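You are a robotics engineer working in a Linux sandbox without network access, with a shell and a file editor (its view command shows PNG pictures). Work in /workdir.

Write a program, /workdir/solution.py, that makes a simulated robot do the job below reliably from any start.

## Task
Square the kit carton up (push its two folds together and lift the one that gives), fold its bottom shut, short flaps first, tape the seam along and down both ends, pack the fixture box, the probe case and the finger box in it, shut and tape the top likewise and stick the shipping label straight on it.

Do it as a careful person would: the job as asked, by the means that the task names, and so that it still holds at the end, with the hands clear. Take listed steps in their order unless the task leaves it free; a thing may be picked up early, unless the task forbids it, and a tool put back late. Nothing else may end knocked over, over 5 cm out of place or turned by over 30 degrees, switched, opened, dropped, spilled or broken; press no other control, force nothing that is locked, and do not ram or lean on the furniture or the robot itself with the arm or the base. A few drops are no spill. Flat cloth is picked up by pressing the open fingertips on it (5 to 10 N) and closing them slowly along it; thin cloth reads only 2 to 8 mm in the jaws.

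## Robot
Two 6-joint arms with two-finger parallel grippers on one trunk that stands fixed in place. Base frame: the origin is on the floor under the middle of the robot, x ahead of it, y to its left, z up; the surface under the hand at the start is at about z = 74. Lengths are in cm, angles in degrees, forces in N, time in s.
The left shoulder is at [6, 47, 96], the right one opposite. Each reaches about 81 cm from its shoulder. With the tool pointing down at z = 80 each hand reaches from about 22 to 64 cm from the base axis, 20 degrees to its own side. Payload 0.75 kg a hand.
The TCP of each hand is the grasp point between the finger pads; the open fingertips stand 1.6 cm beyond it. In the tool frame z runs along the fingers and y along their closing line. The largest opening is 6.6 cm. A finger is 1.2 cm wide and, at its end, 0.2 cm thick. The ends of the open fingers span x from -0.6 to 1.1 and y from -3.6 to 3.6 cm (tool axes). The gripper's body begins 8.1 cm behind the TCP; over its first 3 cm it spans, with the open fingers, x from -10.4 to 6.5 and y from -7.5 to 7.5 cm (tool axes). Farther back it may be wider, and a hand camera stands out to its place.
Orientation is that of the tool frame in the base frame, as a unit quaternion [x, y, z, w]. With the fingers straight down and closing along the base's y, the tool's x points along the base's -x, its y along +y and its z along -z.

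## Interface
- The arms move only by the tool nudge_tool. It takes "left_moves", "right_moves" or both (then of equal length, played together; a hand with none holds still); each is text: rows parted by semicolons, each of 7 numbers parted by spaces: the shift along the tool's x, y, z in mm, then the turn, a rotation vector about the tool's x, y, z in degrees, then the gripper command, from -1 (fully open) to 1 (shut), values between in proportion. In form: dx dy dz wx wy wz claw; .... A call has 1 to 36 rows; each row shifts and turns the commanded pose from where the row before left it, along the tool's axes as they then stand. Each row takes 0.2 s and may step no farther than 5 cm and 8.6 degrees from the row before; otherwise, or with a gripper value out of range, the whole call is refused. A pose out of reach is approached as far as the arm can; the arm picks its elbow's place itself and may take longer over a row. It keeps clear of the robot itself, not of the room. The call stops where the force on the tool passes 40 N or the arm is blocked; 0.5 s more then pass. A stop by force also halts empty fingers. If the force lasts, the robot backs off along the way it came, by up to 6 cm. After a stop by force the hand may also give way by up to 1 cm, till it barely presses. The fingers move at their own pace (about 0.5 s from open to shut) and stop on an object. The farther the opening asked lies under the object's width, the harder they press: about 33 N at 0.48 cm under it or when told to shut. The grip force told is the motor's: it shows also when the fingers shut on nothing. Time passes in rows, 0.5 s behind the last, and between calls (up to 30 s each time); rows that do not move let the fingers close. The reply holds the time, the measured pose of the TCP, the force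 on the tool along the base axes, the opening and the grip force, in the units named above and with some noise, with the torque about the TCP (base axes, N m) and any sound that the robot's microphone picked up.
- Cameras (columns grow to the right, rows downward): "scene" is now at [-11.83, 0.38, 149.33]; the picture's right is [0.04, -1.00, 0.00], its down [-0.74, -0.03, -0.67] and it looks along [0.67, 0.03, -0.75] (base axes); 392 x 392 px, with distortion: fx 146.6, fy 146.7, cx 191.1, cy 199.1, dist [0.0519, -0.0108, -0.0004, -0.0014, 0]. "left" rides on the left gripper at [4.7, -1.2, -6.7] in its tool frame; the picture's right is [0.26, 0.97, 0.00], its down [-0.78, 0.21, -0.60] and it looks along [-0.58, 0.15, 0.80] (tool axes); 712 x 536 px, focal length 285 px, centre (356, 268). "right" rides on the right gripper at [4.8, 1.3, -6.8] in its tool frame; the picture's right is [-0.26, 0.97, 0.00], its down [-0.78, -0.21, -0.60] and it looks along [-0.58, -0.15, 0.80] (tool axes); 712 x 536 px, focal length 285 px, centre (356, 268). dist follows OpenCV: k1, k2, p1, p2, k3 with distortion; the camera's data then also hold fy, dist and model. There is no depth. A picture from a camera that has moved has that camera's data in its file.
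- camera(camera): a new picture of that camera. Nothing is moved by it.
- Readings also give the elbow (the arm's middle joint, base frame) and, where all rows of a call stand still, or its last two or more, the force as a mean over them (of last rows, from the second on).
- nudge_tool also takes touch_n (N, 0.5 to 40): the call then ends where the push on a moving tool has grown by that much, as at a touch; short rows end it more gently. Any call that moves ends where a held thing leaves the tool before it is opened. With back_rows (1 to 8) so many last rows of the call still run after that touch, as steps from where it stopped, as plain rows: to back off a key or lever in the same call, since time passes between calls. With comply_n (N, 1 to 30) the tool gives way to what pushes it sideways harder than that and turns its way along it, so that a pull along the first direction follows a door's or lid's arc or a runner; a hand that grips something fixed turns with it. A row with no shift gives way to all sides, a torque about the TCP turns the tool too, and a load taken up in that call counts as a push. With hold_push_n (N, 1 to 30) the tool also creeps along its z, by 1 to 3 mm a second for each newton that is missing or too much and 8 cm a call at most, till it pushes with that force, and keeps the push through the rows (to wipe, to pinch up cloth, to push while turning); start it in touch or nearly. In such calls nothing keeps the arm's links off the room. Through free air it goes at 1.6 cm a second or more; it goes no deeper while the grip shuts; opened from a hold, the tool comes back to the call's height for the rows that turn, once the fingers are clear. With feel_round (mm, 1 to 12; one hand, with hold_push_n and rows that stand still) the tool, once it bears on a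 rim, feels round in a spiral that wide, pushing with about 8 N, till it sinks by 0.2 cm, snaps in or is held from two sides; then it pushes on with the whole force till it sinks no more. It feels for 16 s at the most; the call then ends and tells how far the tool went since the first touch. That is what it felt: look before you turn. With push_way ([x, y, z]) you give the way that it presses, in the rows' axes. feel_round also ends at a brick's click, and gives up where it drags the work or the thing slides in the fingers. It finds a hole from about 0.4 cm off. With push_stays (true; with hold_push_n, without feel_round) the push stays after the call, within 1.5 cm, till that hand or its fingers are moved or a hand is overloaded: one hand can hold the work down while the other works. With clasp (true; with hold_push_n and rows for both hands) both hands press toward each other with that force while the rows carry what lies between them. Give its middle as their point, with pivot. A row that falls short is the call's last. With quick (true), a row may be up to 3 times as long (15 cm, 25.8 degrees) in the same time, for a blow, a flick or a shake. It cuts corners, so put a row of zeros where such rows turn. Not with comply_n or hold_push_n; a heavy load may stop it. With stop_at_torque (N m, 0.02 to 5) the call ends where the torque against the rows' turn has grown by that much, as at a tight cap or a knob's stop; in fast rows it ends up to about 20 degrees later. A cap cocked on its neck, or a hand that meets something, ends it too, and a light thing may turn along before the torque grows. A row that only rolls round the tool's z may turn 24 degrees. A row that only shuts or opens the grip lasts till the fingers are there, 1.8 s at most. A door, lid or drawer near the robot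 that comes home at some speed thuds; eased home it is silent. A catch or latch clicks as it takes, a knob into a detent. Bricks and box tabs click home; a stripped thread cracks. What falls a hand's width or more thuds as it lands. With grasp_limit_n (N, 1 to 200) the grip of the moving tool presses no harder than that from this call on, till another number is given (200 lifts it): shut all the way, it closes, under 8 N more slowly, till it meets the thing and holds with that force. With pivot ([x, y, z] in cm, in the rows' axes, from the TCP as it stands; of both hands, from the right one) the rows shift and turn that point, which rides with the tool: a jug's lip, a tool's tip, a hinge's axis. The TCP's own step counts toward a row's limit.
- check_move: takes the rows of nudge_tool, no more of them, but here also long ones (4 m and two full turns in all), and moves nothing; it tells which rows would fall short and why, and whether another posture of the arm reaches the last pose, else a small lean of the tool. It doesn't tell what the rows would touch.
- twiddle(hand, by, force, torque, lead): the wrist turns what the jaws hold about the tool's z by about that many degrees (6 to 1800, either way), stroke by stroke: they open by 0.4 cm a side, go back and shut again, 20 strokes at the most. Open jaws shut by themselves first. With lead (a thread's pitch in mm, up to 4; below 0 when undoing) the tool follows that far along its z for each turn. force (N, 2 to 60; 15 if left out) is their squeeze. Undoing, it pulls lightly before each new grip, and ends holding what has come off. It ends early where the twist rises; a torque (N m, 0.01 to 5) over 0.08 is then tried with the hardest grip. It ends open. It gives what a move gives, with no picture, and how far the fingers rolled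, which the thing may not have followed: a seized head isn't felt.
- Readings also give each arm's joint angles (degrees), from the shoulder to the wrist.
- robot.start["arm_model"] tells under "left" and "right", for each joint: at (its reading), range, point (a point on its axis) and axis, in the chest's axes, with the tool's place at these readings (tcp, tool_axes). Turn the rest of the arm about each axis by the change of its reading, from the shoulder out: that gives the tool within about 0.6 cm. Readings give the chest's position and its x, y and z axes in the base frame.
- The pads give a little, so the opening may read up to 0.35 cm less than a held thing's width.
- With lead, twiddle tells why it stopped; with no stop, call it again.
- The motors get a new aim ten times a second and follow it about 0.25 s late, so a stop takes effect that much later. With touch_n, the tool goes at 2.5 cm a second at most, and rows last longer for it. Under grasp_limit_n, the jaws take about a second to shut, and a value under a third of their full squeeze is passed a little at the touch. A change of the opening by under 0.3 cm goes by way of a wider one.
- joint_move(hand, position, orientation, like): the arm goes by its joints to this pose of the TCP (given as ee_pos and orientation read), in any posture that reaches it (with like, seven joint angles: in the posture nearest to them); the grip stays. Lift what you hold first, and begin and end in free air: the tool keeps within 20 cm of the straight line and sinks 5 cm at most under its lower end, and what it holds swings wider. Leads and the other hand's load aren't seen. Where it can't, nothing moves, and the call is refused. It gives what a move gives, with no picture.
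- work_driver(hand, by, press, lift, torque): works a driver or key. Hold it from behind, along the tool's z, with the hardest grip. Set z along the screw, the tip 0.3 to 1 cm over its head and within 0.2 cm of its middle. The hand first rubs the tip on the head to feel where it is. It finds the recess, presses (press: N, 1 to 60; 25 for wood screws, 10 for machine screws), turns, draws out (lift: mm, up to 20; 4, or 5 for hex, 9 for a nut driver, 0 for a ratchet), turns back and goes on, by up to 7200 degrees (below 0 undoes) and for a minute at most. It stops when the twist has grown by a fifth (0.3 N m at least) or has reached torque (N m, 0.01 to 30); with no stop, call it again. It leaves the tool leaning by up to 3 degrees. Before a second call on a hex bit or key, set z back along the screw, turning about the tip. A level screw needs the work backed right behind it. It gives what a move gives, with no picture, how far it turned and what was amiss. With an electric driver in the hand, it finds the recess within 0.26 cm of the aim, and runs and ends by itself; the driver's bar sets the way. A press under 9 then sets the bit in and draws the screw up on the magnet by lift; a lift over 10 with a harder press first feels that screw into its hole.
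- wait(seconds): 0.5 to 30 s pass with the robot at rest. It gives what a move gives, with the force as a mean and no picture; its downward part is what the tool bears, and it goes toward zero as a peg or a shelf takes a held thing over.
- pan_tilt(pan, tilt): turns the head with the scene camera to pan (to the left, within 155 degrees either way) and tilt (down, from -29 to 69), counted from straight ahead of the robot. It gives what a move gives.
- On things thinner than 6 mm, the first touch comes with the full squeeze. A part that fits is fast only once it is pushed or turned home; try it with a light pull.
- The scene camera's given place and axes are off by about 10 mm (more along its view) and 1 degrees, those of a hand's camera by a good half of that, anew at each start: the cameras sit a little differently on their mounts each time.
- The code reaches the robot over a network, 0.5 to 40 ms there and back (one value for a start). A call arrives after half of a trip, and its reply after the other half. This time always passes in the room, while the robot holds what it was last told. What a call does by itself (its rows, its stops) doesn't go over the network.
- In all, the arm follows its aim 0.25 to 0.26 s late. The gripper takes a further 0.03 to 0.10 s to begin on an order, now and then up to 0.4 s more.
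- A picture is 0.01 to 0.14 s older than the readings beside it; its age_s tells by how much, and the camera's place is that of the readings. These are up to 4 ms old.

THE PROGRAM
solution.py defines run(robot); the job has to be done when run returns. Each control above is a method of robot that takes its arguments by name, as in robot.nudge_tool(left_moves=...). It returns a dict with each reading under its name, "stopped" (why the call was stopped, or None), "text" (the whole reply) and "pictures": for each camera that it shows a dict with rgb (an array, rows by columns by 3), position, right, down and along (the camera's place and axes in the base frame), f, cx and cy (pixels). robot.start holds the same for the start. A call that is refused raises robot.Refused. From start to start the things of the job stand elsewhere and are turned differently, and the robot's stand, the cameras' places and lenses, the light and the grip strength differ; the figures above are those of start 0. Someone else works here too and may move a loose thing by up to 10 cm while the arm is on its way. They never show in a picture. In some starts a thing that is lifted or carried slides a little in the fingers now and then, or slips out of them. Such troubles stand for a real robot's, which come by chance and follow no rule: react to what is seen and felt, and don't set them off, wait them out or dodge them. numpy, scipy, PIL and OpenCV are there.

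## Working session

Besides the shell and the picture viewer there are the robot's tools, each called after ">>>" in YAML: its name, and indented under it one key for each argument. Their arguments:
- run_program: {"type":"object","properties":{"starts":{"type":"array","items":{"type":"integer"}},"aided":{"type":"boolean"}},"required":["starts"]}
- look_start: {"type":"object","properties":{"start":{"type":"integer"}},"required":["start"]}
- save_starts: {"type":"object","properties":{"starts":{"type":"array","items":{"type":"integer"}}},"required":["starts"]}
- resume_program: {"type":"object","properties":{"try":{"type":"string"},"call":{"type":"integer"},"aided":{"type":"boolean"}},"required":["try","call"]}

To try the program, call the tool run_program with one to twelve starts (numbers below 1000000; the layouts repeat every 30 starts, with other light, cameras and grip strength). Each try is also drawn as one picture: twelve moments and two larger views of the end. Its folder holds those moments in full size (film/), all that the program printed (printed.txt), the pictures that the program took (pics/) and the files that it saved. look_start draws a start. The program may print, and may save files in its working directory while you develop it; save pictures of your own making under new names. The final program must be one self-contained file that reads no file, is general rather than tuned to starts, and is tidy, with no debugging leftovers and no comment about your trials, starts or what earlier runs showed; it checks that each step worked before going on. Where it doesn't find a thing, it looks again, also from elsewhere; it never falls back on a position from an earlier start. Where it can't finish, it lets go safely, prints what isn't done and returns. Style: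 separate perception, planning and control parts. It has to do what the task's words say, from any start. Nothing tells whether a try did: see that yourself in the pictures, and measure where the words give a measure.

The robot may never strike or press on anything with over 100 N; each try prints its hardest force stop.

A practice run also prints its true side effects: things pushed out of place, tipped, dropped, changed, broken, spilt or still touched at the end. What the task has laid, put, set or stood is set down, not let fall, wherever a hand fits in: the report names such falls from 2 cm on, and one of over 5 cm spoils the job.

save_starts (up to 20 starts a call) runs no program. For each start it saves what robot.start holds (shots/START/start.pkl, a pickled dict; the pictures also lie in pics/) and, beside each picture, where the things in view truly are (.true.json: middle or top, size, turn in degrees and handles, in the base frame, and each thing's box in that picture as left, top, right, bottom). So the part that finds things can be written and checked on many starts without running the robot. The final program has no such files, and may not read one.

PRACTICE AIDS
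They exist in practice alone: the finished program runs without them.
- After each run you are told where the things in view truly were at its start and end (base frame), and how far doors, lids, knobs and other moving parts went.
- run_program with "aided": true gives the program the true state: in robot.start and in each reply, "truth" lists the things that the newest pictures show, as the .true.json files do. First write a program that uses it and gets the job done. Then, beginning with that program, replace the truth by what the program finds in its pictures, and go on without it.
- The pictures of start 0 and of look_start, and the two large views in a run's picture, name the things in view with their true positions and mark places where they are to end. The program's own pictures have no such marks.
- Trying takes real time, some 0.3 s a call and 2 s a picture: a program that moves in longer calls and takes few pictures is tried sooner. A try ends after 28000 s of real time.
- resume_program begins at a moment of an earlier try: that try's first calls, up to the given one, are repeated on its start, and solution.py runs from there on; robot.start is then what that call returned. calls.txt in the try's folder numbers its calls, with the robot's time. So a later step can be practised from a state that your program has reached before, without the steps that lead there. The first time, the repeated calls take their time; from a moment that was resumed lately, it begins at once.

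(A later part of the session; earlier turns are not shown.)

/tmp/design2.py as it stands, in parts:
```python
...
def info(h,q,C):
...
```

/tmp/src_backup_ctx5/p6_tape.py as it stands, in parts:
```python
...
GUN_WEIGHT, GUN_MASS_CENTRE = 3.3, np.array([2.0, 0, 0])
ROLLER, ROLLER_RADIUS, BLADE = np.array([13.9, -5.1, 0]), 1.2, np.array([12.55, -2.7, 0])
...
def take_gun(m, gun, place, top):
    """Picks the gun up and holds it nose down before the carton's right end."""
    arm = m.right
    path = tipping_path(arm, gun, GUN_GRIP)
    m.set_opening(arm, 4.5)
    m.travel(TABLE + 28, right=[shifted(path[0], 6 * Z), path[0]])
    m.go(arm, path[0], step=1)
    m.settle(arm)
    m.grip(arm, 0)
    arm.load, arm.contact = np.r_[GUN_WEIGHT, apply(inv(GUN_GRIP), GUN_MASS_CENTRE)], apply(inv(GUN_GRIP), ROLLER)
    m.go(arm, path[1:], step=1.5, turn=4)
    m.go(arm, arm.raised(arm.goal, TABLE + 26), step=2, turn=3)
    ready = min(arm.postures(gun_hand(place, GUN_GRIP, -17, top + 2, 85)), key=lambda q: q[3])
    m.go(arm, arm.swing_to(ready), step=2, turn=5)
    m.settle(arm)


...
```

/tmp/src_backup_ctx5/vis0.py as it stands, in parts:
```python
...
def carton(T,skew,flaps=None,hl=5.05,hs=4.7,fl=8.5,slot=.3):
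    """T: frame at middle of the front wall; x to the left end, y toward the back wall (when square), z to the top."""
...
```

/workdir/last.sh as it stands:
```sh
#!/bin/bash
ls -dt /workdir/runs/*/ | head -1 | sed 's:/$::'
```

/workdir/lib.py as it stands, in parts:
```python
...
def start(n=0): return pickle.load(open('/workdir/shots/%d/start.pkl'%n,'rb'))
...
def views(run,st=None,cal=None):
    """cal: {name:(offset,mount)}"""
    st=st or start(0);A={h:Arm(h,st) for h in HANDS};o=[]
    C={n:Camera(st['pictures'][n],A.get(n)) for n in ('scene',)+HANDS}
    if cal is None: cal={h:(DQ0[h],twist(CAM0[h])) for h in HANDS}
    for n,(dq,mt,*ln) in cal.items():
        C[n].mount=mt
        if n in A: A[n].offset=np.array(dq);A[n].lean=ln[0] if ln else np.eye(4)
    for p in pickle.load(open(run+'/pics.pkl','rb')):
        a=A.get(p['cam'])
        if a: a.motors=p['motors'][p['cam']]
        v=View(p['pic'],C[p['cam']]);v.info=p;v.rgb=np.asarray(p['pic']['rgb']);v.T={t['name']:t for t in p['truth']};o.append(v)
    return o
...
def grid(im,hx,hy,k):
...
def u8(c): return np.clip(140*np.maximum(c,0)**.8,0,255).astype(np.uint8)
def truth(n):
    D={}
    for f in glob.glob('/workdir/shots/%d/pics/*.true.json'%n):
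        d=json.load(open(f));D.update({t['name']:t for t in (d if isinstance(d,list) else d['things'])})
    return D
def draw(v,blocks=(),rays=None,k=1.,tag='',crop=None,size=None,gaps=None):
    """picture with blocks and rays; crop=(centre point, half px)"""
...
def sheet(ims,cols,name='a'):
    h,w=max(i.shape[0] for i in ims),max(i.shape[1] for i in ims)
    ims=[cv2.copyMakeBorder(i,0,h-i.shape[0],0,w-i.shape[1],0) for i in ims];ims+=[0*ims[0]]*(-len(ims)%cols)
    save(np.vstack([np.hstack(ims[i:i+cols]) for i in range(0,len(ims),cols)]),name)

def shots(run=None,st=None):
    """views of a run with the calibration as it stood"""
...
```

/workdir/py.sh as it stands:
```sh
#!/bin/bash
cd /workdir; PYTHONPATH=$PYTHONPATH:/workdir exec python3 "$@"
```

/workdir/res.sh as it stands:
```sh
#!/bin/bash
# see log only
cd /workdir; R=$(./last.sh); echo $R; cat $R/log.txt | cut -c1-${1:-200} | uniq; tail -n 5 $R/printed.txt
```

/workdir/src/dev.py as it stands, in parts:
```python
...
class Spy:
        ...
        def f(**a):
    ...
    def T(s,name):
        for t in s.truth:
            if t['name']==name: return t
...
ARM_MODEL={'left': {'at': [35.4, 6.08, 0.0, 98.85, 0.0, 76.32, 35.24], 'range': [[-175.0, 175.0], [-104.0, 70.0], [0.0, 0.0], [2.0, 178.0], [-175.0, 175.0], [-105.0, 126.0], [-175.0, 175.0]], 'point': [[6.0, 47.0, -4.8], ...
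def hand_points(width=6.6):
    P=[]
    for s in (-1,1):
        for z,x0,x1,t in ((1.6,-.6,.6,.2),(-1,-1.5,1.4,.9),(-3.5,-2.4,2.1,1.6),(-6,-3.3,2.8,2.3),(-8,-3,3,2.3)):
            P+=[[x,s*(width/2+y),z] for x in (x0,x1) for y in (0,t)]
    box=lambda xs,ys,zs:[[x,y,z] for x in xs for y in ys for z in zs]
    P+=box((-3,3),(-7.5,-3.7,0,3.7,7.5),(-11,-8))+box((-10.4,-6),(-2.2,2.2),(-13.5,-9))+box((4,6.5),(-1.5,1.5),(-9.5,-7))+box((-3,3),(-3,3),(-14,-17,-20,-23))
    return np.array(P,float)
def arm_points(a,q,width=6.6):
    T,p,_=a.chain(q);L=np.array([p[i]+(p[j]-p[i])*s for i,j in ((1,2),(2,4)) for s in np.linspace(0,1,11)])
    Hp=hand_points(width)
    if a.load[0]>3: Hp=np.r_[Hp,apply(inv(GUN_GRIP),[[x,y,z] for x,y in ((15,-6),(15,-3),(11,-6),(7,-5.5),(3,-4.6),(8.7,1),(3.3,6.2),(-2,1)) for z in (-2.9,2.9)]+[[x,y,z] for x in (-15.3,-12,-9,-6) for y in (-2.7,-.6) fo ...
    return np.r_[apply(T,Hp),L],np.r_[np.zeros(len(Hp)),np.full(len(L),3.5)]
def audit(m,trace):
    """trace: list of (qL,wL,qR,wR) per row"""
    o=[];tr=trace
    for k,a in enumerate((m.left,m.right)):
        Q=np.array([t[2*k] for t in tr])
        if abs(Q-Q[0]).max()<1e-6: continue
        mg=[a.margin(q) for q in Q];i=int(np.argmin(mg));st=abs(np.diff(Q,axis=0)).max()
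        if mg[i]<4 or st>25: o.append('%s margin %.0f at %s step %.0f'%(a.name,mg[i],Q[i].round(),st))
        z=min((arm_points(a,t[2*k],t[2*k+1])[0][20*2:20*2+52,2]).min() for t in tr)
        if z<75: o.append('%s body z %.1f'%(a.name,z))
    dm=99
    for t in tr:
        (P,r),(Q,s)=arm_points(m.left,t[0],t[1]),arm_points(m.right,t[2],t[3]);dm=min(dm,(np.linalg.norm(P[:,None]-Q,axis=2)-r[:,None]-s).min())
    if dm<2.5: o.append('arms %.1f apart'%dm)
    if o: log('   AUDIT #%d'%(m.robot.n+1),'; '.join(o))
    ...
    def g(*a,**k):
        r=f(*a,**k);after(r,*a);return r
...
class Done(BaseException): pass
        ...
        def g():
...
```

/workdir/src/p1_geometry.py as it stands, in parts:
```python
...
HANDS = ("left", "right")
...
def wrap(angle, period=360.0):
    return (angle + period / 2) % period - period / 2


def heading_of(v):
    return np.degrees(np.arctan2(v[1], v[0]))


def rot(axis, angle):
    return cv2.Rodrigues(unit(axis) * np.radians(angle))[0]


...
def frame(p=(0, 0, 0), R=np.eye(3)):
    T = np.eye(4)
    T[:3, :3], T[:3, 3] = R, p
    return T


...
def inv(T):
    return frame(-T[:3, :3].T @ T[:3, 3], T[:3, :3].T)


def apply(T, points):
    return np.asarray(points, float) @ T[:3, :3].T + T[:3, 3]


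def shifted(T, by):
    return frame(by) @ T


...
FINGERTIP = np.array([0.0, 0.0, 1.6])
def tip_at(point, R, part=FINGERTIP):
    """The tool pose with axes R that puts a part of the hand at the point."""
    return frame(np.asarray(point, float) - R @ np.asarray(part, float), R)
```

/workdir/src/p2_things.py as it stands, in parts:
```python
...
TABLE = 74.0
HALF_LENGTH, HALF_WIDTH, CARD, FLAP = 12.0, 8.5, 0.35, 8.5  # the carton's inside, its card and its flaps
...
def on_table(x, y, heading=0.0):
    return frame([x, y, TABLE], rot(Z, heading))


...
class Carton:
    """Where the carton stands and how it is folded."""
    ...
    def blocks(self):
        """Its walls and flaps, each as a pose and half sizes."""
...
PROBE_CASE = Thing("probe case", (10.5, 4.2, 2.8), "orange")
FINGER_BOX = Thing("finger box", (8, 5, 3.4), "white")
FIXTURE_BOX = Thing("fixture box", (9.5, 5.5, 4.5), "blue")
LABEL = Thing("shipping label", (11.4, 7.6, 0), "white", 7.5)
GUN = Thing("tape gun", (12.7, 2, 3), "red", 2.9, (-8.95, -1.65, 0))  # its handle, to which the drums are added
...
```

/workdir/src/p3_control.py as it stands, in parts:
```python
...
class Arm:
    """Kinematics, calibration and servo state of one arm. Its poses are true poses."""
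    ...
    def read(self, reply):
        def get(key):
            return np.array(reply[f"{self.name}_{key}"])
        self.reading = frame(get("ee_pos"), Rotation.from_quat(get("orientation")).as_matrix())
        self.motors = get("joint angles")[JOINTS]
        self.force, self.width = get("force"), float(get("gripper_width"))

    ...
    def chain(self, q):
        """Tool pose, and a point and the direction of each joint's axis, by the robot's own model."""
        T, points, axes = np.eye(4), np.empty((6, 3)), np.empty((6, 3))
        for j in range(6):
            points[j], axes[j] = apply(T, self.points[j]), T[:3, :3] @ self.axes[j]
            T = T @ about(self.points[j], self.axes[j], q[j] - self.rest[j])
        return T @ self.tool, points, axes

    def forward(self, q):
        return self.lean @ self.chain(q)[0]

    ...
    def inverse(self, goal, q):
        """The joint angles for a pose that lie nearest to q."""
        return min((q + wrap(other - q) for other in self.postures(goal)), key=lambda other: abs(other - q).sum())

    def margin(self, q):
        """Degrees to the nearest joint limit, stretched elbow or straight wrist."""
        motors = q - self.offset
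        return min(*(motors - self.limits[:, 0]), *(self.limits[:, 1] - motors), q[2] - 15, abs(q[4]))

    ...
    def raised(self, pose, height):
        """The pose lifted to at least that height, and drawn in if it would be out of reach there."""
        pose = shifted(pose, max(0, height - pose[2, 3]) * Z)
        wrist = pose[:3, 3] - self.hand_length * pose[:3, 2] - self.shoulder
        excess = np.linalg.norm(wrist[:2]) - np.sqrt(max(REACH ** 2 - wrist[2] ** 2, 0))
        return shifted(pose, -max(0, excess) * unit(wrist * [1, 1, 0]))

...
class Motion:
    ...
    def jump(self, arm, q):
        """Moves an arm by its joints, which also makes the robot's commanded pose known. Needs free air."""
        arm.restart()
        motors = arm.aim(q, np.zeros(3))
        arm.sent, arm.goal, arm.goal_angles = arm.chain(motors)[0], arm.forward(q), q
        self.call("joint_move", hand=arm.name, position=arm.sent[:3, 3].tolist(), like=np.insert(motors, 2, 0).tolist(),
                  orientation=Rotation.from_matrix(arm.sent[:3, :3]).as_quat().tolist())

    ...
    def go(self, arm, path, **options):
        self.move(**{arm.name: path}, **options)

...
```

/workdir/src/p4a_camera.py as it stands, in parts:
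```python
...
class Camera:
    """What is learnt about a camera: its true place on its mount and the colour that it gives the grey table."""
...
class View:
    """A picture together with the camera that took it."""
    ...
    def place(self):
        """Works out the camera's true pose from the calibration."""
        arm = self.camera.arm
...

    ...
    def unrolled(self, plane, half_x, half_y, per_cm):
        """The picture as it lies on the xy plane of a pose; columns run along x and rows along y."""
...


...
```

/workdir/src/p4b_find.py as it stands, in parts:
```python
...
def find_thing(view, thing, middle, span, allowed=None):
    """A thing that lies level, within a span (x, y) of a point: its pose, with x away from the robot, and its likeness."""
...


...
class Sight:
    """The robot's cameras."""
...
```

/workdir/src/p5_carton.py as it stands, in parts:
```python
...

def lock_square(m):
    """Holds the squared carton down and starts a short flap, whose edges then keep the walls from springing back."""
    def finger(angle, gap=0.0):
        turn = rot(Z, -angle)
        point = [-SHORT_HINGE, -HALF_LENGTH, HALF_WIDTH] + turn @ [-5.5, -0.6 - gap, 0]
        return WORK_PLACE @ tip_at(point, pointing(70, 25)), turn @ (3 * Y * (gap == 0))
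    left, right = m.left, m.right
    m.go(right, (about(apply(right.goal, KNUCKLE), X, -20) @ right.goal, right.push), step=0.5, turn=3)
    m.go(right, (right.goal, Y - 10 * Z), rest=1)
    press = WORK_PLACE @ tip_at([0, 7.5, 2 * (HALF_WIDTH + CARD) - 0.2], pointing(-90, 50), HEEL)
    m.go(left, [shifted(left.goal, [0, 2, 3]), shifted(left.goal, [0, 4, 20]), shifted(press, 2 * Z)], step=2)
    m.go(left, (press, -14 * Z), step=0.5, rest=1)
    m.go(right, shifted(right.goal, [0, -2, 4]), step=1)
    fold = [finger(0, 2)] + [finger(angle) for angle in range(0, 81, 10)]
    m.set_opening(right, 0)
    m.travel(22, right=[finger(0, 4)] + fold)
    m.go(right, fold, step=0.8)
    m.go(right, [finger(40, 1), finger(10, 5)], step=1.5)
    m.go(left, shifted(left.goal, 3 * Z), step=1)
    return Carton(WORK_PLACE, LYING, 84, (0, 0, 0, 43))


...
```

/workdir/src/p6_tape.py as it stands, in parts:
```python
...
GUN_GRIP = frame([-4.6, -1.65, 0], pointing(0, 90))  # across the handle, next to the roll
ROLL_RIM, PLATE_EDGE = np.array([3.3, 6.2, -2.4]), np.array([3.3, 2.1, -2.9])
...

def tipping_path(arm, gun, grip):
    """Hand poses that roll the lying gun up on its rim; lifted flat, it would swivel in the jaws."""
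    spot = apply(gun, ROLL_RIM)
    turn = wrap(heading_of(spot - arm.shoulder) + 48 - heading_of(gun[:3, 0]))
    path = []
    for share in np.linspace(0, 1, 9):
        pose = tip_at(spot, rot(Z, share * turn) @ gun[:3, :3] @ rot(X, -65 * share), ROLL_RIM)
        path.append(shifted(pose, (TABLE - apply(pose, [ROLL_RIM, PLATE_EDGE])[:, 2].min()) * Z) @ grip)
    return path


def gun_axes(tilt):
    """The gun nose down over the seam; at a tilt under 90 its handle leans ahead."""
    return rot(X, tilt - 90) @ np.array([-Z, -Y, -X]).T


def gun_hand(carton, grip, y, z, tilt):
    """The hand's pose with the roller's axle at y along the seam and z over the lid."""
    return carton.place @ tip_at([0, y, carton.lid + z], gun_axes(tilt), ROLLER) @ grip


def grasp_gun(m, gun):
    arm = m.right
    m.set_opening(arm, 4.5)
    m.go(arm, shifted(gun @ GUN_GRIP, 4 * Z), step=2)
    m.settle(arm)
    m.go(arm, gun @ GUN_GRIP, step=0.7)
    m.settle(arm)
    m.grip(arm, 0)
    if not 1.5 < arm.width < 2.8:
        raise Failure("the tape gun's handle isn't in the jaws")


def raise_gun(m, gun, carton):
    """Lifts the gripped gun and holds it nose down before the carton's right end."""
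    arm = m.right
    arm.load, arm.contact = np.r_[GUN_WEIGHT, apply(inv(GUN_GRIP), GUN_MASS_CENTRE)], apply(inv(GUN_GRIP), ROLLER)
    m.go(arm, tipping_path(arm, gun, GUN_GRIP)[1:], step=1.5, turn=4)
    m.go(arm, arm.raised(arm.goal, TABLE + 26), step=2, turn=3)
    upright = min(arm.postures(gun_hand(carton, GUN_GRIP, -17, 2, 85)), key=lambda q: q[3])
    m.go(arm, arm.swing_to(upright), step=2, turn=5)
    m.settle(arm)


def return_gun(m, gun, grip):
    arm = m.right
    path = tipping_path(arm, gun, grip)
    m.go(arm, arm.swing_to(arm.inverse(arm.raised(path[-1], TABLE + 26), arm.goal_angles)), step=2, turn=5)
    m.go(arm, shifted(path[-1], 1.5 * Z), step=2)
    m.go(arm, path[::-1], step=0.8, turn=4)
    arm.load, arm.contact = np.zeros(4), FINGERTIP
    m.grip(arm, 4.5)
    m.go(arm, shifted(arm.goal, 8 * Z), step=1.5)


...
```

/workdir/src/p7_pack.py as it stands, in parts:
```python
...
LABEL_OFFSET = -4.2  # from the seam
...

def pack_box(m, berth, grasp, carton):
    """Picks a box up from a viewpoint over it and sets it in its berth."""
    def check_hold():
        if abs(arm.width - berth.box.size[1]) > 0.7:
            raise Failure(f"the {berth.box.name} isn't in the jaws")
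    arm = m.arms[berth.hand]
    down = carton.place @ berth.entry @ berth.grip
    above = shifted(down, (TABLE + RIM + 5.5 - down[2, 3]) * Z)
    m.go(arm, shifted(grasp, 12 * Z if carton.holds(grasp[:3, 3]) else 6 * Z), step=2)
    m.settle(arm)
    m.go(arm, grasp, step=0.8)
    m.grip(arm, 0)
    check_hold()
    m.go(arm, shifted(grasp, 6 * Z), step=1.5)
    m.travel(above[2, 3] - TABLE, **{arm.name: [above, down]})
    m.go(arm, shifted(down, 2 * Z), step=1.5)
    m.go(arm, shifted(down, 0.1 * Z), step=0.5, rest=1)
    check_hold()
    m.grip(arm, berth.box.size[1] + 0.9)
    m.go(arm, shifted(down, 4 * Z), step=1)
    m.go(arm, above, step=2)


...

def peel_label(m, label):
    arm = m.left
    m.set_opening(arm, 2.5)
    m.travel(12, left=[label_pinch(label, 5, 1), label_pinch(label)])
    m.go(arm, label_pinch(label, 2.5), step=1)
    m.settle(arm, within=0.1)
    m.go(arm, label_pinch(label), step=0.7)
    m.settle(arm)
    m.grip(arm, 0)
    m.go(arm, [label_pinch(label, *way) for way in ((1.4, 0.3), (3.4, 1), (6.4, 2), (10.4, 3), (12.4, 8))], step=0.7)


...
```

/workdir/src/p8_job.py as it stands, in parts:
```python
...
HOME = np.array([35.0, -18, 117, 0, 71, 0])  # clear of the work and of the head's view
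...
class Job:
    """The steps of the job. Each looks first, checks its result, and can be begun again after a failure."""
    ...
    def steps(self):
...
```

>>> resume_program:
  try: "060_start1"
  call: 125
  aided: true

```text
start 1: the program ran to its end; ended at 299 s after 72 calls; force stops 0; side effects: pk carton back bottom is still touched; pk carton front bottom is still touched; pk gun is still touched; picture: runs/061_start1/film.png
truly, at the start (base frame, cm): kit carton middle [43.0, 3.5, 74.2], turned -90.0 degrees; fixture box middle [30.1, 26.3, 76.2], turned 98.0 degrees; kit carton inside top [38.5, 3.5, 82.8], turned -90.0 degrees; probe case middle [63.9, 19.1, 75.4], turned -93.0 degrees; finger box middle [35.7, -32.4, 75.7], turned -115.0 degrees; shipping label middle [50.7, 30.0, 81.5], turned -88.0 degrees; kit carton back bottom flap middle [33.6, -13.5, 75.2], turned to 0.0 degrees (shut 90.0, open 0.0); kit carton back wall middle [43.0, -13.5, 75.2], turned to 178.0 degrees (shut 90.0, open 0.0); label feeder middle [53.3, 30.1, 77.7], turned -88.0 degrees; kit carton left wall middle [43.0, 7.0, 74.9], turned to 2.0 degrees (shut 90.0, open 0.0); kit carton left bottom flap middle [34.0, 7.0, 74.9], turned to 0.0 degrees (shut 90.0, open 0.0); kit carton front bottom flap middle [33.6, 3.5, 74.2], turned to 0.0 degrees (shut 90.0, open 0.0); kit carton left top flap middle [52.0, 7.0, 74.9], turned to 0.0 degrees (shut 90.0, open 0.0); kit carton back top flap middle [52.4, -13.5, 75.2], turned to 0.0 degrees (shut 90.0, open 0.0); kit carton front top flap middle [52.4, 3.5, 74.2], turned to 0.0 degrees (shut 90.0, open 0.0)
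truly, at the end (base frame, cm): kit carton middle [32.3, -10.8, 87.6], turned -70.0 degrees; fixture box middle [30.1, 26.3, 76.2], turned 98.0 degrees; kit carton inside top [40.5, -7.8, 92.1], turned -70.0 degrees; probe case middle [63.9, 19.1, 75.4], turned -93.0 degrees; finger box middle [35.7, -32.4, 75.7], turned -115.0 degrees; shipping label middle [50.7, 30.0, 81.5], turned -88.0 degrees; kit carton left bottom flap middle [37.7, -0.7, 92.2], turned to 92.0 degrees (shut 90.0, open 0.0); red tape gun middle [49.1, -27.5, 109.6], turned -4.0 degrees; kit carton left wall middle [36.4, 3.4, 87.6], turned to 87.7 degrees (shut 90.0, open 0.0); kit carton front bottom flap middle [36.4, -9.3, 92.7], turned to 90.3 degrees (shut 90.0, open 0.0); kit carton back bottom flap middle [44.8, -6.9, 92.7], turned to 90.3 degrees (shut 90.0, open 0.0); kit carton back wall middle [48.8, -5.4, 87.6], turned to 92.3 degrees (shut 90.0, open 0.0); kit carton left top flap middle [36.4, 3.4, 78.6], turned to 0.0 degrees (shut 90.0, open 0.0); kit carton right bottom flap middle [43.5, -15.4, 92.2], turned to 91.8 degrees (shut 90.0, open 0.0); kit carton front top flap middle [32.2, -10.8, 78.3], turned to -1.7 degrees (shut 90.0, open 0.0); kit carton back top flap middle [48.8, -5.4, 78.3], turned to 0.6 degrees (shut 90.0, open 0.0)
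truly, parts that move: kit carton back bottom flap turns from 90 (shut) to 0 (open) degrees: 0 at the start, -3.5 to 90.3 on the way, 90.3 at the end; kit carton back wall turns from 90 (shut) to 0 (open) degrees: 178 at the start, 87.9 to 178 on the way, 92.3 at the end; kit carton left wall turns from 90 (shut) to 0 (open) degrees: 2 at the start, 2 to 92.1 on the way, 87.7 at the end; kit carton left bottom flap turns from 90 (shut) to 0 (open) degrees: 0 at the start, 0 to 172 on the way, 92 at the end; kit carton front bottom flap turns from 90 (shut) to 0 (open) degrees: 0 at the start, -1.4 to 90.3 on the way, 90.3 at the end; kit carton left top flap turns from 90 (shut) to 0 (open) degrees: 0 at the start, 0 to 0 on the way, 0 at the end; kit carton back top flap turns from 90 (shut) to 0 (open) degrees: 0 at the start, -0.2 to 1.4 on the way, 0.6 at the end; kit carton front top flap turns from 90 (shut) to 0 (open) degrees: 0 at the start, -2.6 to 1.4 on the way, -1.7 at the end
```

```bash
cd /workdir; ./res.sh 220; ./py.sh - <<'E'
from lib import *
V=[v for v in shots() if v.info['cam']=='right'][-10:]
sheet([draw(v,k=.42,tag=v.n) for v in V[:8]],4)
E
```

```text
/workdir/runs/061_start1
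STEP 4 shut and tape the bottom call 125 t=0
  #129 fit 1 1.00 scene [-0.38 -0.24]
  #141 fit 1 0.99 (41.2 -8.5) 19.4 t1 sh88 [90 90 92 92] [0 0 0 1] | bb=90 bt=1 fb=90 ft=-2 lb=92 lw=88 rb=92 [40.6 -8.  87.6]
  #147 see tape gun scene 0.62 [ 60.3 -38.9  76.9] 1 t0 | None
  #155 see tape gun hand 0.68 [ 60.9 -38.8  76.9] 1 t0 | None
20.5
   gun 0 pivot 0.1 [60.6, -38.4, 76.9] 1.0 0 nose [ 75. -44.  77.] zz 1.00 F [0.5 0.8 5. ] w 2.16
   gun tip0 pivot 4.8 [62.6, -38.3, 78.3] 15.0 17 nose [ 78. -39.  80.] zz 0.96 F [-7.7 -2.4 -1.5] w 2.16
   gun tip2 pivot 4.2 [63.7, -37.5, 79.5] 29.0 33 nose [ 78. -34.  83.] zz 0.84 F [ 9.5  2.7 -3.4] w 2.16
   gun tip4 pivot 4.5 [63.9, -36.7, 80.4] 43.0 49 nose [ 76. -29.  85.] zz 0.66 F [ 7.5  2.4 -4.8] w 2.16
   gun tip6 pivot 6.1 [63.5, -35.9, 80.8] 56.0 66 nose [ 72. -25.  86.] zz 0.42 F [ 3.9  1.1 -3. ] w 2.16
   gun up pivot 11.5 [63.6, -35.8, 97.9] 52.0 65 nose [ 71. -24. 103.] zz 0.42 F [ 1.2  0.  -8.8] w 2.16
   gun sw0 pivot 11.5 [62.0, -34.2, 100.2] 62.0 74 nose [ 67. -20. 102.] zz 0.33 F [ 8.9  3.5 -4.9] w 2.16
   gun sw5 pivot 11.3 [60.3, -32.7, 102.4] 69.0 81 nose [ 63. -18. 101.] zz 0.24 F [ 7.3  2.9 -5.8] w 2.16
   gun sw10 pivot 11.6 [58.3, -31.4, 104.3] 74.0 88 nose [ 59. -17. 100.] zz 0.16 F [ 7.8  4.  -5.7] w 2.16
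   gun sw15 pivot 12.0 [56.2, -30.2, 106.0] 76.0 94 nose [ 55. -17.  98.] zz 0.09 F [ 6.   3.2 -5.2] w 2.16
   gun sw20 pivot 11.8 [54.0, -29.3, 107.5] 72.0 98 nose [ 52. -19.  97.] zz 0.05 F [ 6.1  2.7 -4.9] w 2.16
   gun sw25 pivot 12.5 [51.6, -28.2, 108.7] 51.0 101 nose [ 49. -21.  95.] zz 0.01 F [ 5.5  3.9 -4.1] w 2.16
   gun sw30 pivot 12.1 [49.1, -27.5, 109.6] -4.0 103 nose [ 47. -24.  95.] zz -0.01 F [ 5.6  2.9 -4.2] w 2.16
calls 197 t 299.4 cpu 6
```

View /workdir/v/a.png

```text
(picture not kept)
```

```bash
cd /workdir; cat > v/f3.py <<'E'
from lib import *
ims=[]
for n in (0,1,2,3,5,8,11,14,17,20,22,26):
    st=start(n);c=Camera(st['pictures']['scene']);v=View(st['pictures']['scene'],c)
    im=grid(u8(v.unrolled(frame([62,-25,74],rot(Z,-90)),40,30,4)),0,0,4)
    for x in range(40,91,10): r=int((92-x)*4);im[r,::3]=(0,255,255);cv2.putText(im,str(x),(2,r-2),0,.4,(255,255,0),1)
    for y in range(-60,11,10): c_=int((15-y)*4);im[::3,c_]=(0,255,255);cv2.putText(im,str(y),(c_+2,236),0,.4,(255,255,0),1)
    cv2.putText(im,'#%d'%n,(280,14),0,.5,(255,0,0),2);ims.append(im)
sheet(ims,4)
E
./py.sh v/f3.py
```

```text
(no output)
```

View /workdir/v/a.png

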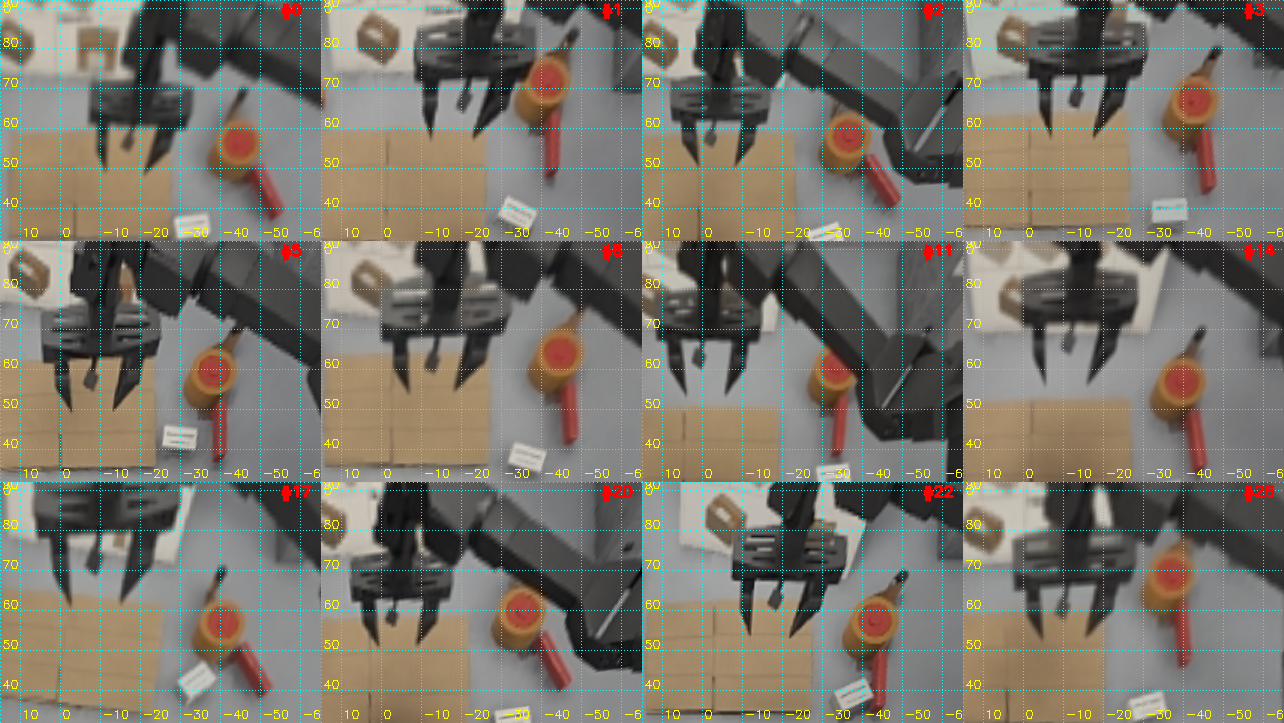

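```bash
cd /workdir; grep -rh "grasp_force\|gf" runs/03[0-9]_start0/log.txt runs/04*/log.txt runs/02*/log.txt 2>/dev/null | head -3; cat > v/f4.py <<'E'
from lib import *
G=[]
for n in range(30):
    st=start(n);T=truth(n);c=Camera(st['pictures']['scene']);v=View(st['pictures']['scene'],c)
    P,s=find_thing(v,GUN,[43,-26,GUN.height],(21,30));t=T.get('red tape gun');f=T.get('finger box')
    print(n,P[:2,3].round(1),round(heading_of(P[:3,0])),'%.2f'%s,t and (t['centre'][:2],t['yaw']),f and (f['centre'][:2],f['yaw']),c.grey.round())
    G.append(on_table(*t['centre'][:2],t['yaw'])@frame(2.9*Z) if t else P)
pickle.dump(G,open('/tmp/guns.pkl','wb'))
E
./py.sh v/f4.py
```

```text
0 [ 48.5 -43.6] 26 0.61 ([51.6, -42.4], 26.0) ([35.8, -29.9], -81.0) [116. 122. 133.]
1 [ 61.8 -39.1] 0 0.60 None ([35.7, -32.4], -115.0) [148. 149. 163.]
2 [ 50.9 -36.6] 32 0.77 ([50.8, -38.3], 33.0) ([30.8, -30.6], -71.0) [153. 151. 155.]
3 [ 57.3 -40.9] 7 0.73 None ([36.3, -34.0], -88.0) [190. 183. 186.]
4 [ 54.5 -38.5] 35 0.71 ([53.8, -38.7], 34.0) ([36.5, -32.3], -88.0) [133. 125. 126.]
5 [ 50.9 -36.6] -1 0.76 None ([39.9, -30.5], -97.0) [140. 145. 161.]
6 [ 57.8 -43.2] 17 0.60 None ([35.6, -42.4], -61.0) [161. 157. 160.]
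7 [ 66.4 -38.3] 13 0.77 None ([37.7, -31.3], -65.0) [163. 165. 179.]
8 [ 54.8 -42.8] 5 0.74 None ([34.9, -33.8], -106.0) [141. 150. 160.]
9 [ 54.  -33.3] 19 0.66 None ([32.1, -30.0], -98.0) [161. 159. 165.]
10 [ 51.1 -39.4] 12 0.69 None ([31.8, -29.6], -83.0) [146. 151. 161.]
11 [ 51.5 -31.8] -6 0.56 None ([34.0, -33.5], -83.0) [146. 141. 140.]
12 [ 47.9 -44.6] 19 0.79 None ([39.5, -42.3], -85.0) [157. 159. 168.]
13 [ 50.7 -43.5] 35 0.60 None ([46.9, -32.1], -67.0) [156. 158. 168.]
14 [ 48.2 -38.2] 9 0.76 ([48.5, -36.8], 9.0) ([27.7, -32.5], -82.0) [157. 156. 169.]
15 [ 58.2 -37.8] 6 0.75 None ([35.4, -32.6], -97.0) [157. 154. 158.]
16 [ 54.  -37.9] -9 0.74 None ([30.0, -31.8], -86.0) [155. 162. 176.]
17 [ 48.7 -40. ] 32 0.68 None ([40.3, -34.5], -52.0) [170. 166. 172.]
18 [ 52.5 -43.5] 3 0.74 ([49.9, -43.8], 2.0) ([39.3, -31.5], -58.0) [124. 132. 151.]
19 [ 49.7 -43.3] -5 0.71 None ([41.8, -30.6], -95.0) [161. 170. 190.]
20 [ 51.6 -35.2] 29 0.79 ([51.0, -33.9], 28.0) ([30.5, -30.0], -81.0) [153. 160. 175.]
21 [ 47.3 -36.5] 8 0.78 None ([34.7, -32.5], -86.0) [153. 151. 161.]
22 [ 48.7 -40.7] -2 0.78 ([49.0, -39.1], -2.0) ([37.1, -34.5], -65.0) [172. 178. 190.]
23 [ 60.3 -30.9] 14 0.62 ([58.9, -32.2], 12.0) ([33.7, -37.2], -86.0) [145. 144. 153.]
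24 [ 58.5 -31.4] 14 0.77 ([54.2, -32.8], 14.0) ([31.2, -29.8], -89.0) [154. 161. 172.]
25 [ 43.8 -34.4] 19 0.77 ([42.8, -33.9], 18.0) ([24.4, -29.8], -84.0) [160. 156. 165.]
26 [ 58.9 -35.4] 8 0.60 None ([32.2, -30.2], -75.0) [119. 114. 114.]
27 [ 53.9 -36.9] 14 0.55 None ([28.0, -37.7], -84.0) [202. 194. 197.]
28 [ 59.7 -37.7] 3 0.75 None ([37.1, -38.5], -63.0) [168. 173. 185.]
29 [ 24.5 -53.9] 160 0.00 None ([31.1, -33.4], -84.0) [144. 151. 169.]
```

```bash
cd /workdir; cat dry.py | head -70
```

```text
# dry run of solution.py with an ideal robot (start given), prints log
import sys,os,pickle,json,glob,numpy as np
n=int(sys.argv[1]) if len(sys.argv)>1 else 0
os.makedirs('/tmp/dry',exist_ok=True);os.chdir('/tmp/dry')
g={};exec(compile(open('/workdir/solution.py').read(),'solution.py','exec'),g)
st=pickle.load(open('/workdir/shots/%d/start.pkl'%n,'rb'));D={}
for f in glob.glob('/workdir/shots/%d/pics/*.true.json'%n):
    d=json.load(open(f));D.update({t['name']:t for t in (d if isinstance(d,list) else d['things'])})
st['truth']=list(D.values())
M=[]
class Fake:
    Refused=RuntimeError;start=st
    def __getattr__(s,name):
        def f(**k):
            r=dict(st,text='',stopped=None)
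            m=sys._getframe(1).f_locals['s'].m
            if m and name!='joint_move':
                for h,a in m.arms.items():
                    q=a.goal_angles-a.offset;T=a.forward(q)
                    r[h+'_ee_pos']=T[:3,3];r[h+'_orientation']=g['Rotation'].from_matrix(T[:3,:3]).as_quat();r[h+'_joint angles']=np.insert(q,2,0);r[h+'_gripper_width']=(1-a.claw)*3.3
            return r
        return f
g['run'](Fake());print(''.join(l.split('|')[0].rstrip()[:170]+'\n' for l in open('log.txt') if l.startswith(('   AUDIT','     q')) or len(sys.argv)>2))
```

```bash
cd /workdir; python3 - <<'E'
s=open('src/p6_tape.py').read()
a=s.index('def tipping_path');b=s.index('def gun_axes')
s=s[:a]+'''def tipping_path(arm, gun, grip):
    """Hand poses that roll the lying gun up on its rim and lift it; lifted flat, it would swivel in the jaws.

    On the way the gun is drawn clear of the carton and the leaflet.
    """
    spot = apply(gun, ROLL_RIM)
    clear = np.minimum(spot, TIPPING_SPOT)
    turn = wrap(heading_of(clear - arm.shoulder) + 48 - heading_of(gun[:3, 0]))
    keys = [(0, 0, 0, 0, 0), (28, 0, 1, 0, 0), (36, 1, 1, 0.4, 0), (72, 1, 1, 1, 0), (84, 1, 1, 1, 4)]
    path = []
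    for k in np.linspace(0, 4, 17):
        roll, inward, aside, turned, lift = (np.interp(k, range(5), column) for column in zip(*keys))
        pose = tip_at(spot + (clear - spot) * [inward, aside, 0],
                      rot(Z, turned * turn) @ gun[:3, :3] @ rot(X, -roll), ROLL_RIM)
        path.append(shifted(pose, (TABLE + lift - apply(pose, [ROLL_RIM, PLATE_EDGE])[:, 2].min()) * Z) @ grip)
    return path


'''+s[b:]
s=s.replace('''TABS =''','''TIPPING_SPOT = np.array([55.0, -37, TABLE])  # the gun is rolled up no farther ahead or to the left than this
TABS =''')
s=s.replace('''    arm.load, arm.contact = np.r_[GUN_WEIGHT, apply(inv(GUN_GRIP), GUN_MASS_CENTRE)], apply(inv(GUN_GRIP), ROLLER)
    m.go(arm, tipping_path(arm, gun, GUN_GRIP)[1:], step=1.5, turn=4)
    m.go(arm, arm.raised(arm.goal, TABLE + 26), step=2, turn=3)
''','''    path = tipping_path(arm, gun, GUN_GRIP)
    m.go(arm, path[1:-4], step=1.2, turn=4)
    arm.load, arm.contact = np.r_[GUN_WEIGHT, apply(inv(GUN_GRIP), GUN_MASS_CENTRE)], apply(inv(GUN_GRIP), ROLLER)
    m.go(arm, path[-4:] + [arm.raised(path[-1], TABLE + 26)], step=1.5, turn=3)
''')
s=s.replace('''    m.go(arm, shifted(path[-1], 1.5 * Z), step=2)
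    m.go(arm, path[::-1], step=0.8, turn=4)
    arm.load, arm.contact = np.zeros(4), FINGERTIP
''','''    m.go(arm, path[:-6:-1], step=1.5, turn=3)
    arm.load, arm.contact = np.zeros(4), FINGERTIP
    m.go(arm, path[-6::-1], step=1, turn=4)
''')
open('src/p6_tape.py','w').write(s)
E
cat > dry.py <<'E'
# dry run of the job with an ideal robot and ideal sight: dry.py layouts [first step, last step]
from lib import *
import traceback,collections
src=open('/workdir/src/dev.py').read();exec(src[src.index('def hand_points'):src.index('def audit')])
import lib;G=lib.__dict__
def sdist(P,blocks):
    d=np.full(len(P),99.)
    for T,h in blocks:
        q=abs(apply(inv(T),P))-h;d=np.minimum(d,np.linalg.norm(np.maximum(q,0),axis=1)+np.minimum(q.max(1),0))
    return d
def dense(a,q,w):
    P,r=arm_points(a,q,w);T=a.chain(q)[0]
    E=np.array([[x,y,z] for x in (-3,3) for y in np.linspace(-7.5,7.5,9) for z in (-8,-11)]+[[x,y,z] for x in (-10.4,-8,-6) for y in (-2.2,0,2.2) for z in (-9,-11,-13.5)])
    return np.r_[P,apply(T,E)],np.r_[r,np.zeros(len(E))]
GUNS=pickle.load(open('/tmp/guns.pkl','rb'));GUNS[29]=frame([52,-38,76.9],rot(Z,10));GUNS[7][0,3]=64
FREE={'travel','raise_gun','return_gun','grasp_gun','peel_label','survey','let_go'}
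def dry(n,lo=0,hi=99):
    st=start(n);T=truth(n);worst=collections.defaultdict(lambda:(99,));poses={'tape gun':GUNS[n]}
    for th in (PROBE_CASE,FINGER_BOX,FIXTURE_BOX,LABEL):
        t=T.get(th.name) or truth(0)[th.name];poses[th.name]=frame([*t['centre'][:2],th.height],rot(Z,wrap(t['yaw']+(90 if th is LABEL else 0),180)))
    obst={th.name:[(poses[th.name],th.size/2)] for th in (PROBE_CASE,FINGER_BOX,FIXTURE_BOX)}
    obst['tape gun']=[(GUNS[n]@frame([3.6,.9,0]),(5,5,2.9)),(GUNS[n]@frame([-9,-1.65,0]),(6.3,1,1.5))]
    obst['feeder']=[(poses['shipping label']@frame([2.6,0,-3.8]),(6,5.5,3.6))];obst['leaflet']=[(frame([70,-3,88]),(5.4,28,14))]
    S=dict(step='',held=0,rows={h:[] for h in HANDS})
    class Fake:
        Refused=RuntimeError;start=st
        def __getattr__(s,name):
            def f(**k):
                r=dict(st,text='heard: snap',stopped=None);m=job.m;fn=[f.name for f in traceback.extract_stack()]
                fn=[x for x in fn if x not in('f','call','move','go','play','grip','settle','jump','<lambda>')];key=S['step']+' '+'/'.join(fn[-2:] if fn[-1]=='travel' else fn[-1:])
                R={h:S['rows'][h] or [a.goal_angles] for h,a in m.arms.items()};moving=[h for h in HANDS if S['rows'][h]];S['rows']={h:[] for h in HANDS}
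                def note(kind,v,*x):
                    if v<worst[key,kind][0]: worst[key,kind]=(v,*x)
                for i in range(max(map(len,R.values())) if lo<=int(S['step'] or 0)<=hi else 0):
                    Q={h:R[h][min(i,len(R[h])-1)] for h in HANDS};PT={h:dense(a,Q[h],(1-a.claw)*3.3) for h,a in m.arms.items()}
                    for h in moving:
                        a=m.arms[h];P,rad=PT[h];note(h[0]+' margin',a.margin(Q[h])/2,Q[h].round().astype(int))
                        if fn[-1] in FREE and job.carton and fn[-2]!='lock_square': note(h[0]+' carton',(sdist(P,job.carton.blocks())-rad).min())
                        for nm,B in obst.items():
                            if not(nm=='tape gun' and 'gun' in fn[-1] or nm=='tape gun' and a.load[0] or 'pack_box' in fn and nm==S.get('box') or nm=='feeder' and fn[-1]=='peel_label'): note(h[0]+' '+nm,(sdist(P,B)-rad).min())
                    (P,r1),(Q2,r2)=PT.values();note('arms',(np.linalg.norm(P[:,None]-Q2,axis=2)-r1[:,None]-r2).min())
                for h,a in m.arms.items():
                    q=a.goal_angles;T=a.forward(q);w=(1-a.claw)*3.3
                    if w==0: w=2.2 if 'seal' in fn else S['held']
                    r[h+'_ee_pos']=T[:3,3];r[h+'_orientation']=Rotation.from_matrix(T[:3,:3]).as_quat();r[h+'_joint angles']=np.insert(q,2,0);r[h+'_gripper_width']=w
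                return r
            return f
    def row(a,goal,push):
        a.goal,a.goal_angles,a.push=goal,a.inverse(goal,a.goal_angles),push;S['rows'][a.name].append(a.goal_angles);return ''
    Arm.row=row;Sight.view=lambda s,n:None
    def ft(v,th,mid,span,allowed=None):
        S['held']=th.size[1];S['box']=th.name
        if th is LABEL and mid[2]>83: return job.carton.place@frame([LABEL_OFFSET,0,job.carton.lid],rot(Z,-90)),1
        return poses[th.name],1
    G.update(find_thing=ft,fit_carton=lambda V,g,l=6:(g[0],1),search=lambda v,t,g,*a:(g,1),tape_shows=lambda *a:[1],**FAKES)
    job=Job(Fake());t=T['kit carton'];job.carton=Carton(on_table(*t['centre'][:2],t['yaw']+90)@frame(-HALF_WIDTH*Y))
    for a in job.m.arms.values(): job.m.jump(a,HOME)
    for k,(name,step) in list(enumerate(job.steps()))[1:hi+1]:
        S['step']=str(k)
        try: step()
        except Failure as e: print(n,k,'FAIL',e)
        if name.startswith('pack'): obst.pop(name[9:])
        if 'short' in name: job.carton=replace(job.carton,place=shifted(job.carton.place,[1.2,.8,0])@frame(R=rot(Z,1)))
    return {k:v for k,v in worst.items() if v[0]<1.5}
FAKES={}
if __name__=='__main__':
    from multiprocessing import Pool
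    N=eval(sys.argv[1]);ar=[int(x) for x in sys.argv[2:]];O=collections.defaultdict(list)
    for n,w in zip(N,Pool(2).starmap(dry,[(n,*ar) for n in N])):
        for k,v in w.items(): O[k].append((round(v[0],1),n,*v[1:]))
    for k in sorted(O,key=lambda k:(int(k[0].split()[0]) if k[0][0]!=' ' else 0,k)):
        v=sorted(O[k],key=lambda x:x[0]);print(*k,'|',' '.join('%s:%s'%(x[1],x[0]) for x in v[:6]),'(%d)'%len(v),*v[0][2:])
E
export OMP_NUM_THREADS=1 OPENBLAS_NUM_THREADS=1; time ./py.sh dry.py '[0,1]'
```

```text
1 square_up r finger box | 1:0.6 (1)
1 square_up/travel r finger box | 1:1.5 (1)
4 fold_long_flaps/travel l carton | 0:1.0 1:1.0 (2)
4 lay_tape arms | 0:1.4 1:1.4 (2)
4 raise_gun r carton | 0:0.5 1:0.6 (2)
4 raise_gun r leaflet | 1:0.5 (1)
4 return_gun r carton | 0:0.4 1:0.6 (2)
4 return_gun r leaflet | 1:0.0 (1)
5 locate_carton/travel l feeder | 1:0.2 (1)
5 quarter_turn l feeder | 1:-0.1 (1)
5 quarter_turn l fixture box | 0:-0.0 (1)
5 quarter_turn l probe case | 0:0.8 (1)
6 spread_flaps/travel arms | 1:0.3 0:0.5 (2)
7 pack_box l feeder | 1:0.4 (1)
7 pack_box l leaflet | 1:-2.8 (1)
7 pack_box/travel l leaflet | 1:-2.2 (1)
11 fold_long_flaps/travel l carton | 1:-0.2 0:-0.1 (2)
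11 raise_gun r leaflet | 1:0.5 (1)
11 return_gun r leaflet | 1:0.0 (1)
12 approach/travel l margin | 0:-37.2 (1) [  19    7  127 -158    5  249]
12 peel_label/travel l margin | 0:-37.2 (1) [  19    7  127 -158    5  249]
real	0m10.289s
user	0m14.159s
sys	0m0.239s
```

```bash
cd /workdir; export OMP_NUM_THREADS=1 OPENBLAS_NUM_THREADS=1; time ./py.sh dry.py 'range(30)'
```

```text
1 lock_square l probe case | 12:0.9 19:1.3 6:1.4 17:1.4 22:1.4 (5)
1 square_up l feeder | 8:1.1 17:1.4 (2)
1 square_up l fixture box | 14:-0.0 10:0.3 (2)
1 square_up l leaflet | 7:1.2 (1)
1 square_up l probe case | 9:-0.5 12:-0.0 15:0.3 11:0.4 19:0.9 22:0.9 (9)
1 square_up r finger box | 7:-0.7 18:-0.5 19:-0.5 1:0.6 5:1.1 10:1.4 (6)
1 square_up r tape gun | 25:-1.0 21:-0.2 17:0.3 5:0.8 (4)
1 square_up/travel l fixture box | 14:1.0 (1)
1 square_up/travel l leaflet | 7:1.2 (1)
1 square_up/travel l probe case | 9:0.6 15:1.4 (2)
1 square_up/travel r finger box | 7:-0.8 18:-0.3 19:-0.1 1:1.5 (4)
1 square_up/travel r tape gun | 25:-0.9 21:0.8 17:1.4 5:1.5 (4)
2 quarter_turn r tape gun | 25:1.4 (1)
2 quarter_turn/travel r tape gun | 25:1.5 (1)
4 fold_long_flaps/travel l carton | 0:1.0 1:1.0 2:1.0 3:1.0 4:1.0 5:1.0 (30)
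4 grasp_gun r finger box | 12:0.4 (1)
4 grasp_gun r leaflet | 23:0.1 (1)
4 lay_tape arms | 0:1.4 1:1.4 2:1.4 3:1.4 4:1.4 5:1.4 (30)
4 locate_carton/travel r leaflet | 23:0.1 (1)
4 raise_gun r carton | 25:-0.1 17:0.3 4:0.4 10:0.4 18:0.4 22:0.4 (30)
4 raise_gun r finger box | 13:-0.1 17:0.1 28:0.4 22:0.8 5:1.1 12:1.1 (11)
4 raise_gun r leaflet | 23:0.2 1:0.5 3:0.5 6:0.5 7:0.5 8:0.5 (16)
4 return_gun r carton | 25:-0.0 17:0.1 2:0.2 12:0.2 13:0.2 21:0.2 (30)
4 return_gun r finger box | 13:-0.1 17:0.1 12:0.4 28:0.4 22:0.8 5:1.1 (11)
4 return_gun r leaflet | 1:0.0 3:0.0 6:0.0 7:0.0 8:0.0 9:0.0 (17)
5 locate_carton/travel l feeder | 1:0.2 25:0.4 (2)
5 locate_carton/travel l fixture box | 5:1.1 (1)
5 locate_carton/travel r tape gun | 25:1.0 (1)
5 quarter_turn l feeder | 1:-0.1 14:0.1 25:0.2 8:0.5 2:1.2 11:1.4 (6)
5 quarter_turn l fixture box | 5:-0.6 0:-0.0 4:-0.0 7:-0.0 10:-0.0 23:-0.0 (13)
5 quarter_turn l probe case | 6:-0.1 9:-0.1 11:-0.1 12:-0.1 16:-0.1 17:-0.1 (16)
5 quarter_turn r finger box | 13:0.5 5:1.1 18:1.1 19:1.1 (4)
5 quarter_turn r tape gun | 25:-1.5 2:0.5 5:0.5 9:0.5 11:0.5 14:0.5 (14)
5 quarter_turn/travel r tape gun | 25:1.5 (1)
6 spread_flaps/travel arms | 1:0.3 26:0.4 0:0.5 27:0.5 4:0.7 13:0.7 (30)
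7 pack_box l feeder | 1:0.4 27:1.1 3:1.4 (3)
7 pack_box l fixture box | 15:0.9 (1)
7 pack_box l leaflet | 1:-2.8 (1)
7 pack_box/travel l leaflet | 1:-2.2 (1)
8 pack_box r tape gun | 11:-0.5 12:0.7 (2)
9 approach/travel l carton | 14:0.7 7:1.4 2:1.5 (3)
11 fold_long_flaps/travel l carton | 1:-0.2 8:-0.2 11:-0.2 12:-0.2 14:-0.2 16:-0.2 (30)
11 grasp_gun r leaflet | 23:0.1 (1)
11 locate_carton/travel r leaflet | 23:0.1 (1)
11 raise_gun r leaflet | 23:0.2 1:0.5 3:0.5 6:0.5 7:0.5 8:0.5 (16)
11 return_gun r leaflet | 1:0.0 3:0.0 6:0.0 7:0.0 8:0.0 9:0.0 (17)
12 approach/travel l margin | 0:-37.2 8:0.4 11:0.7 17:0.7 27:0.8 13:1.1 (6) [  19    7  127 -158    5  249]
12 peel_label/travel l margin | 0:-37.2 17:0.7 (2) [  19    7  127 -158    5  249]
real	1m56.069s
user	3m22.781s
sys	0m0.652s
```

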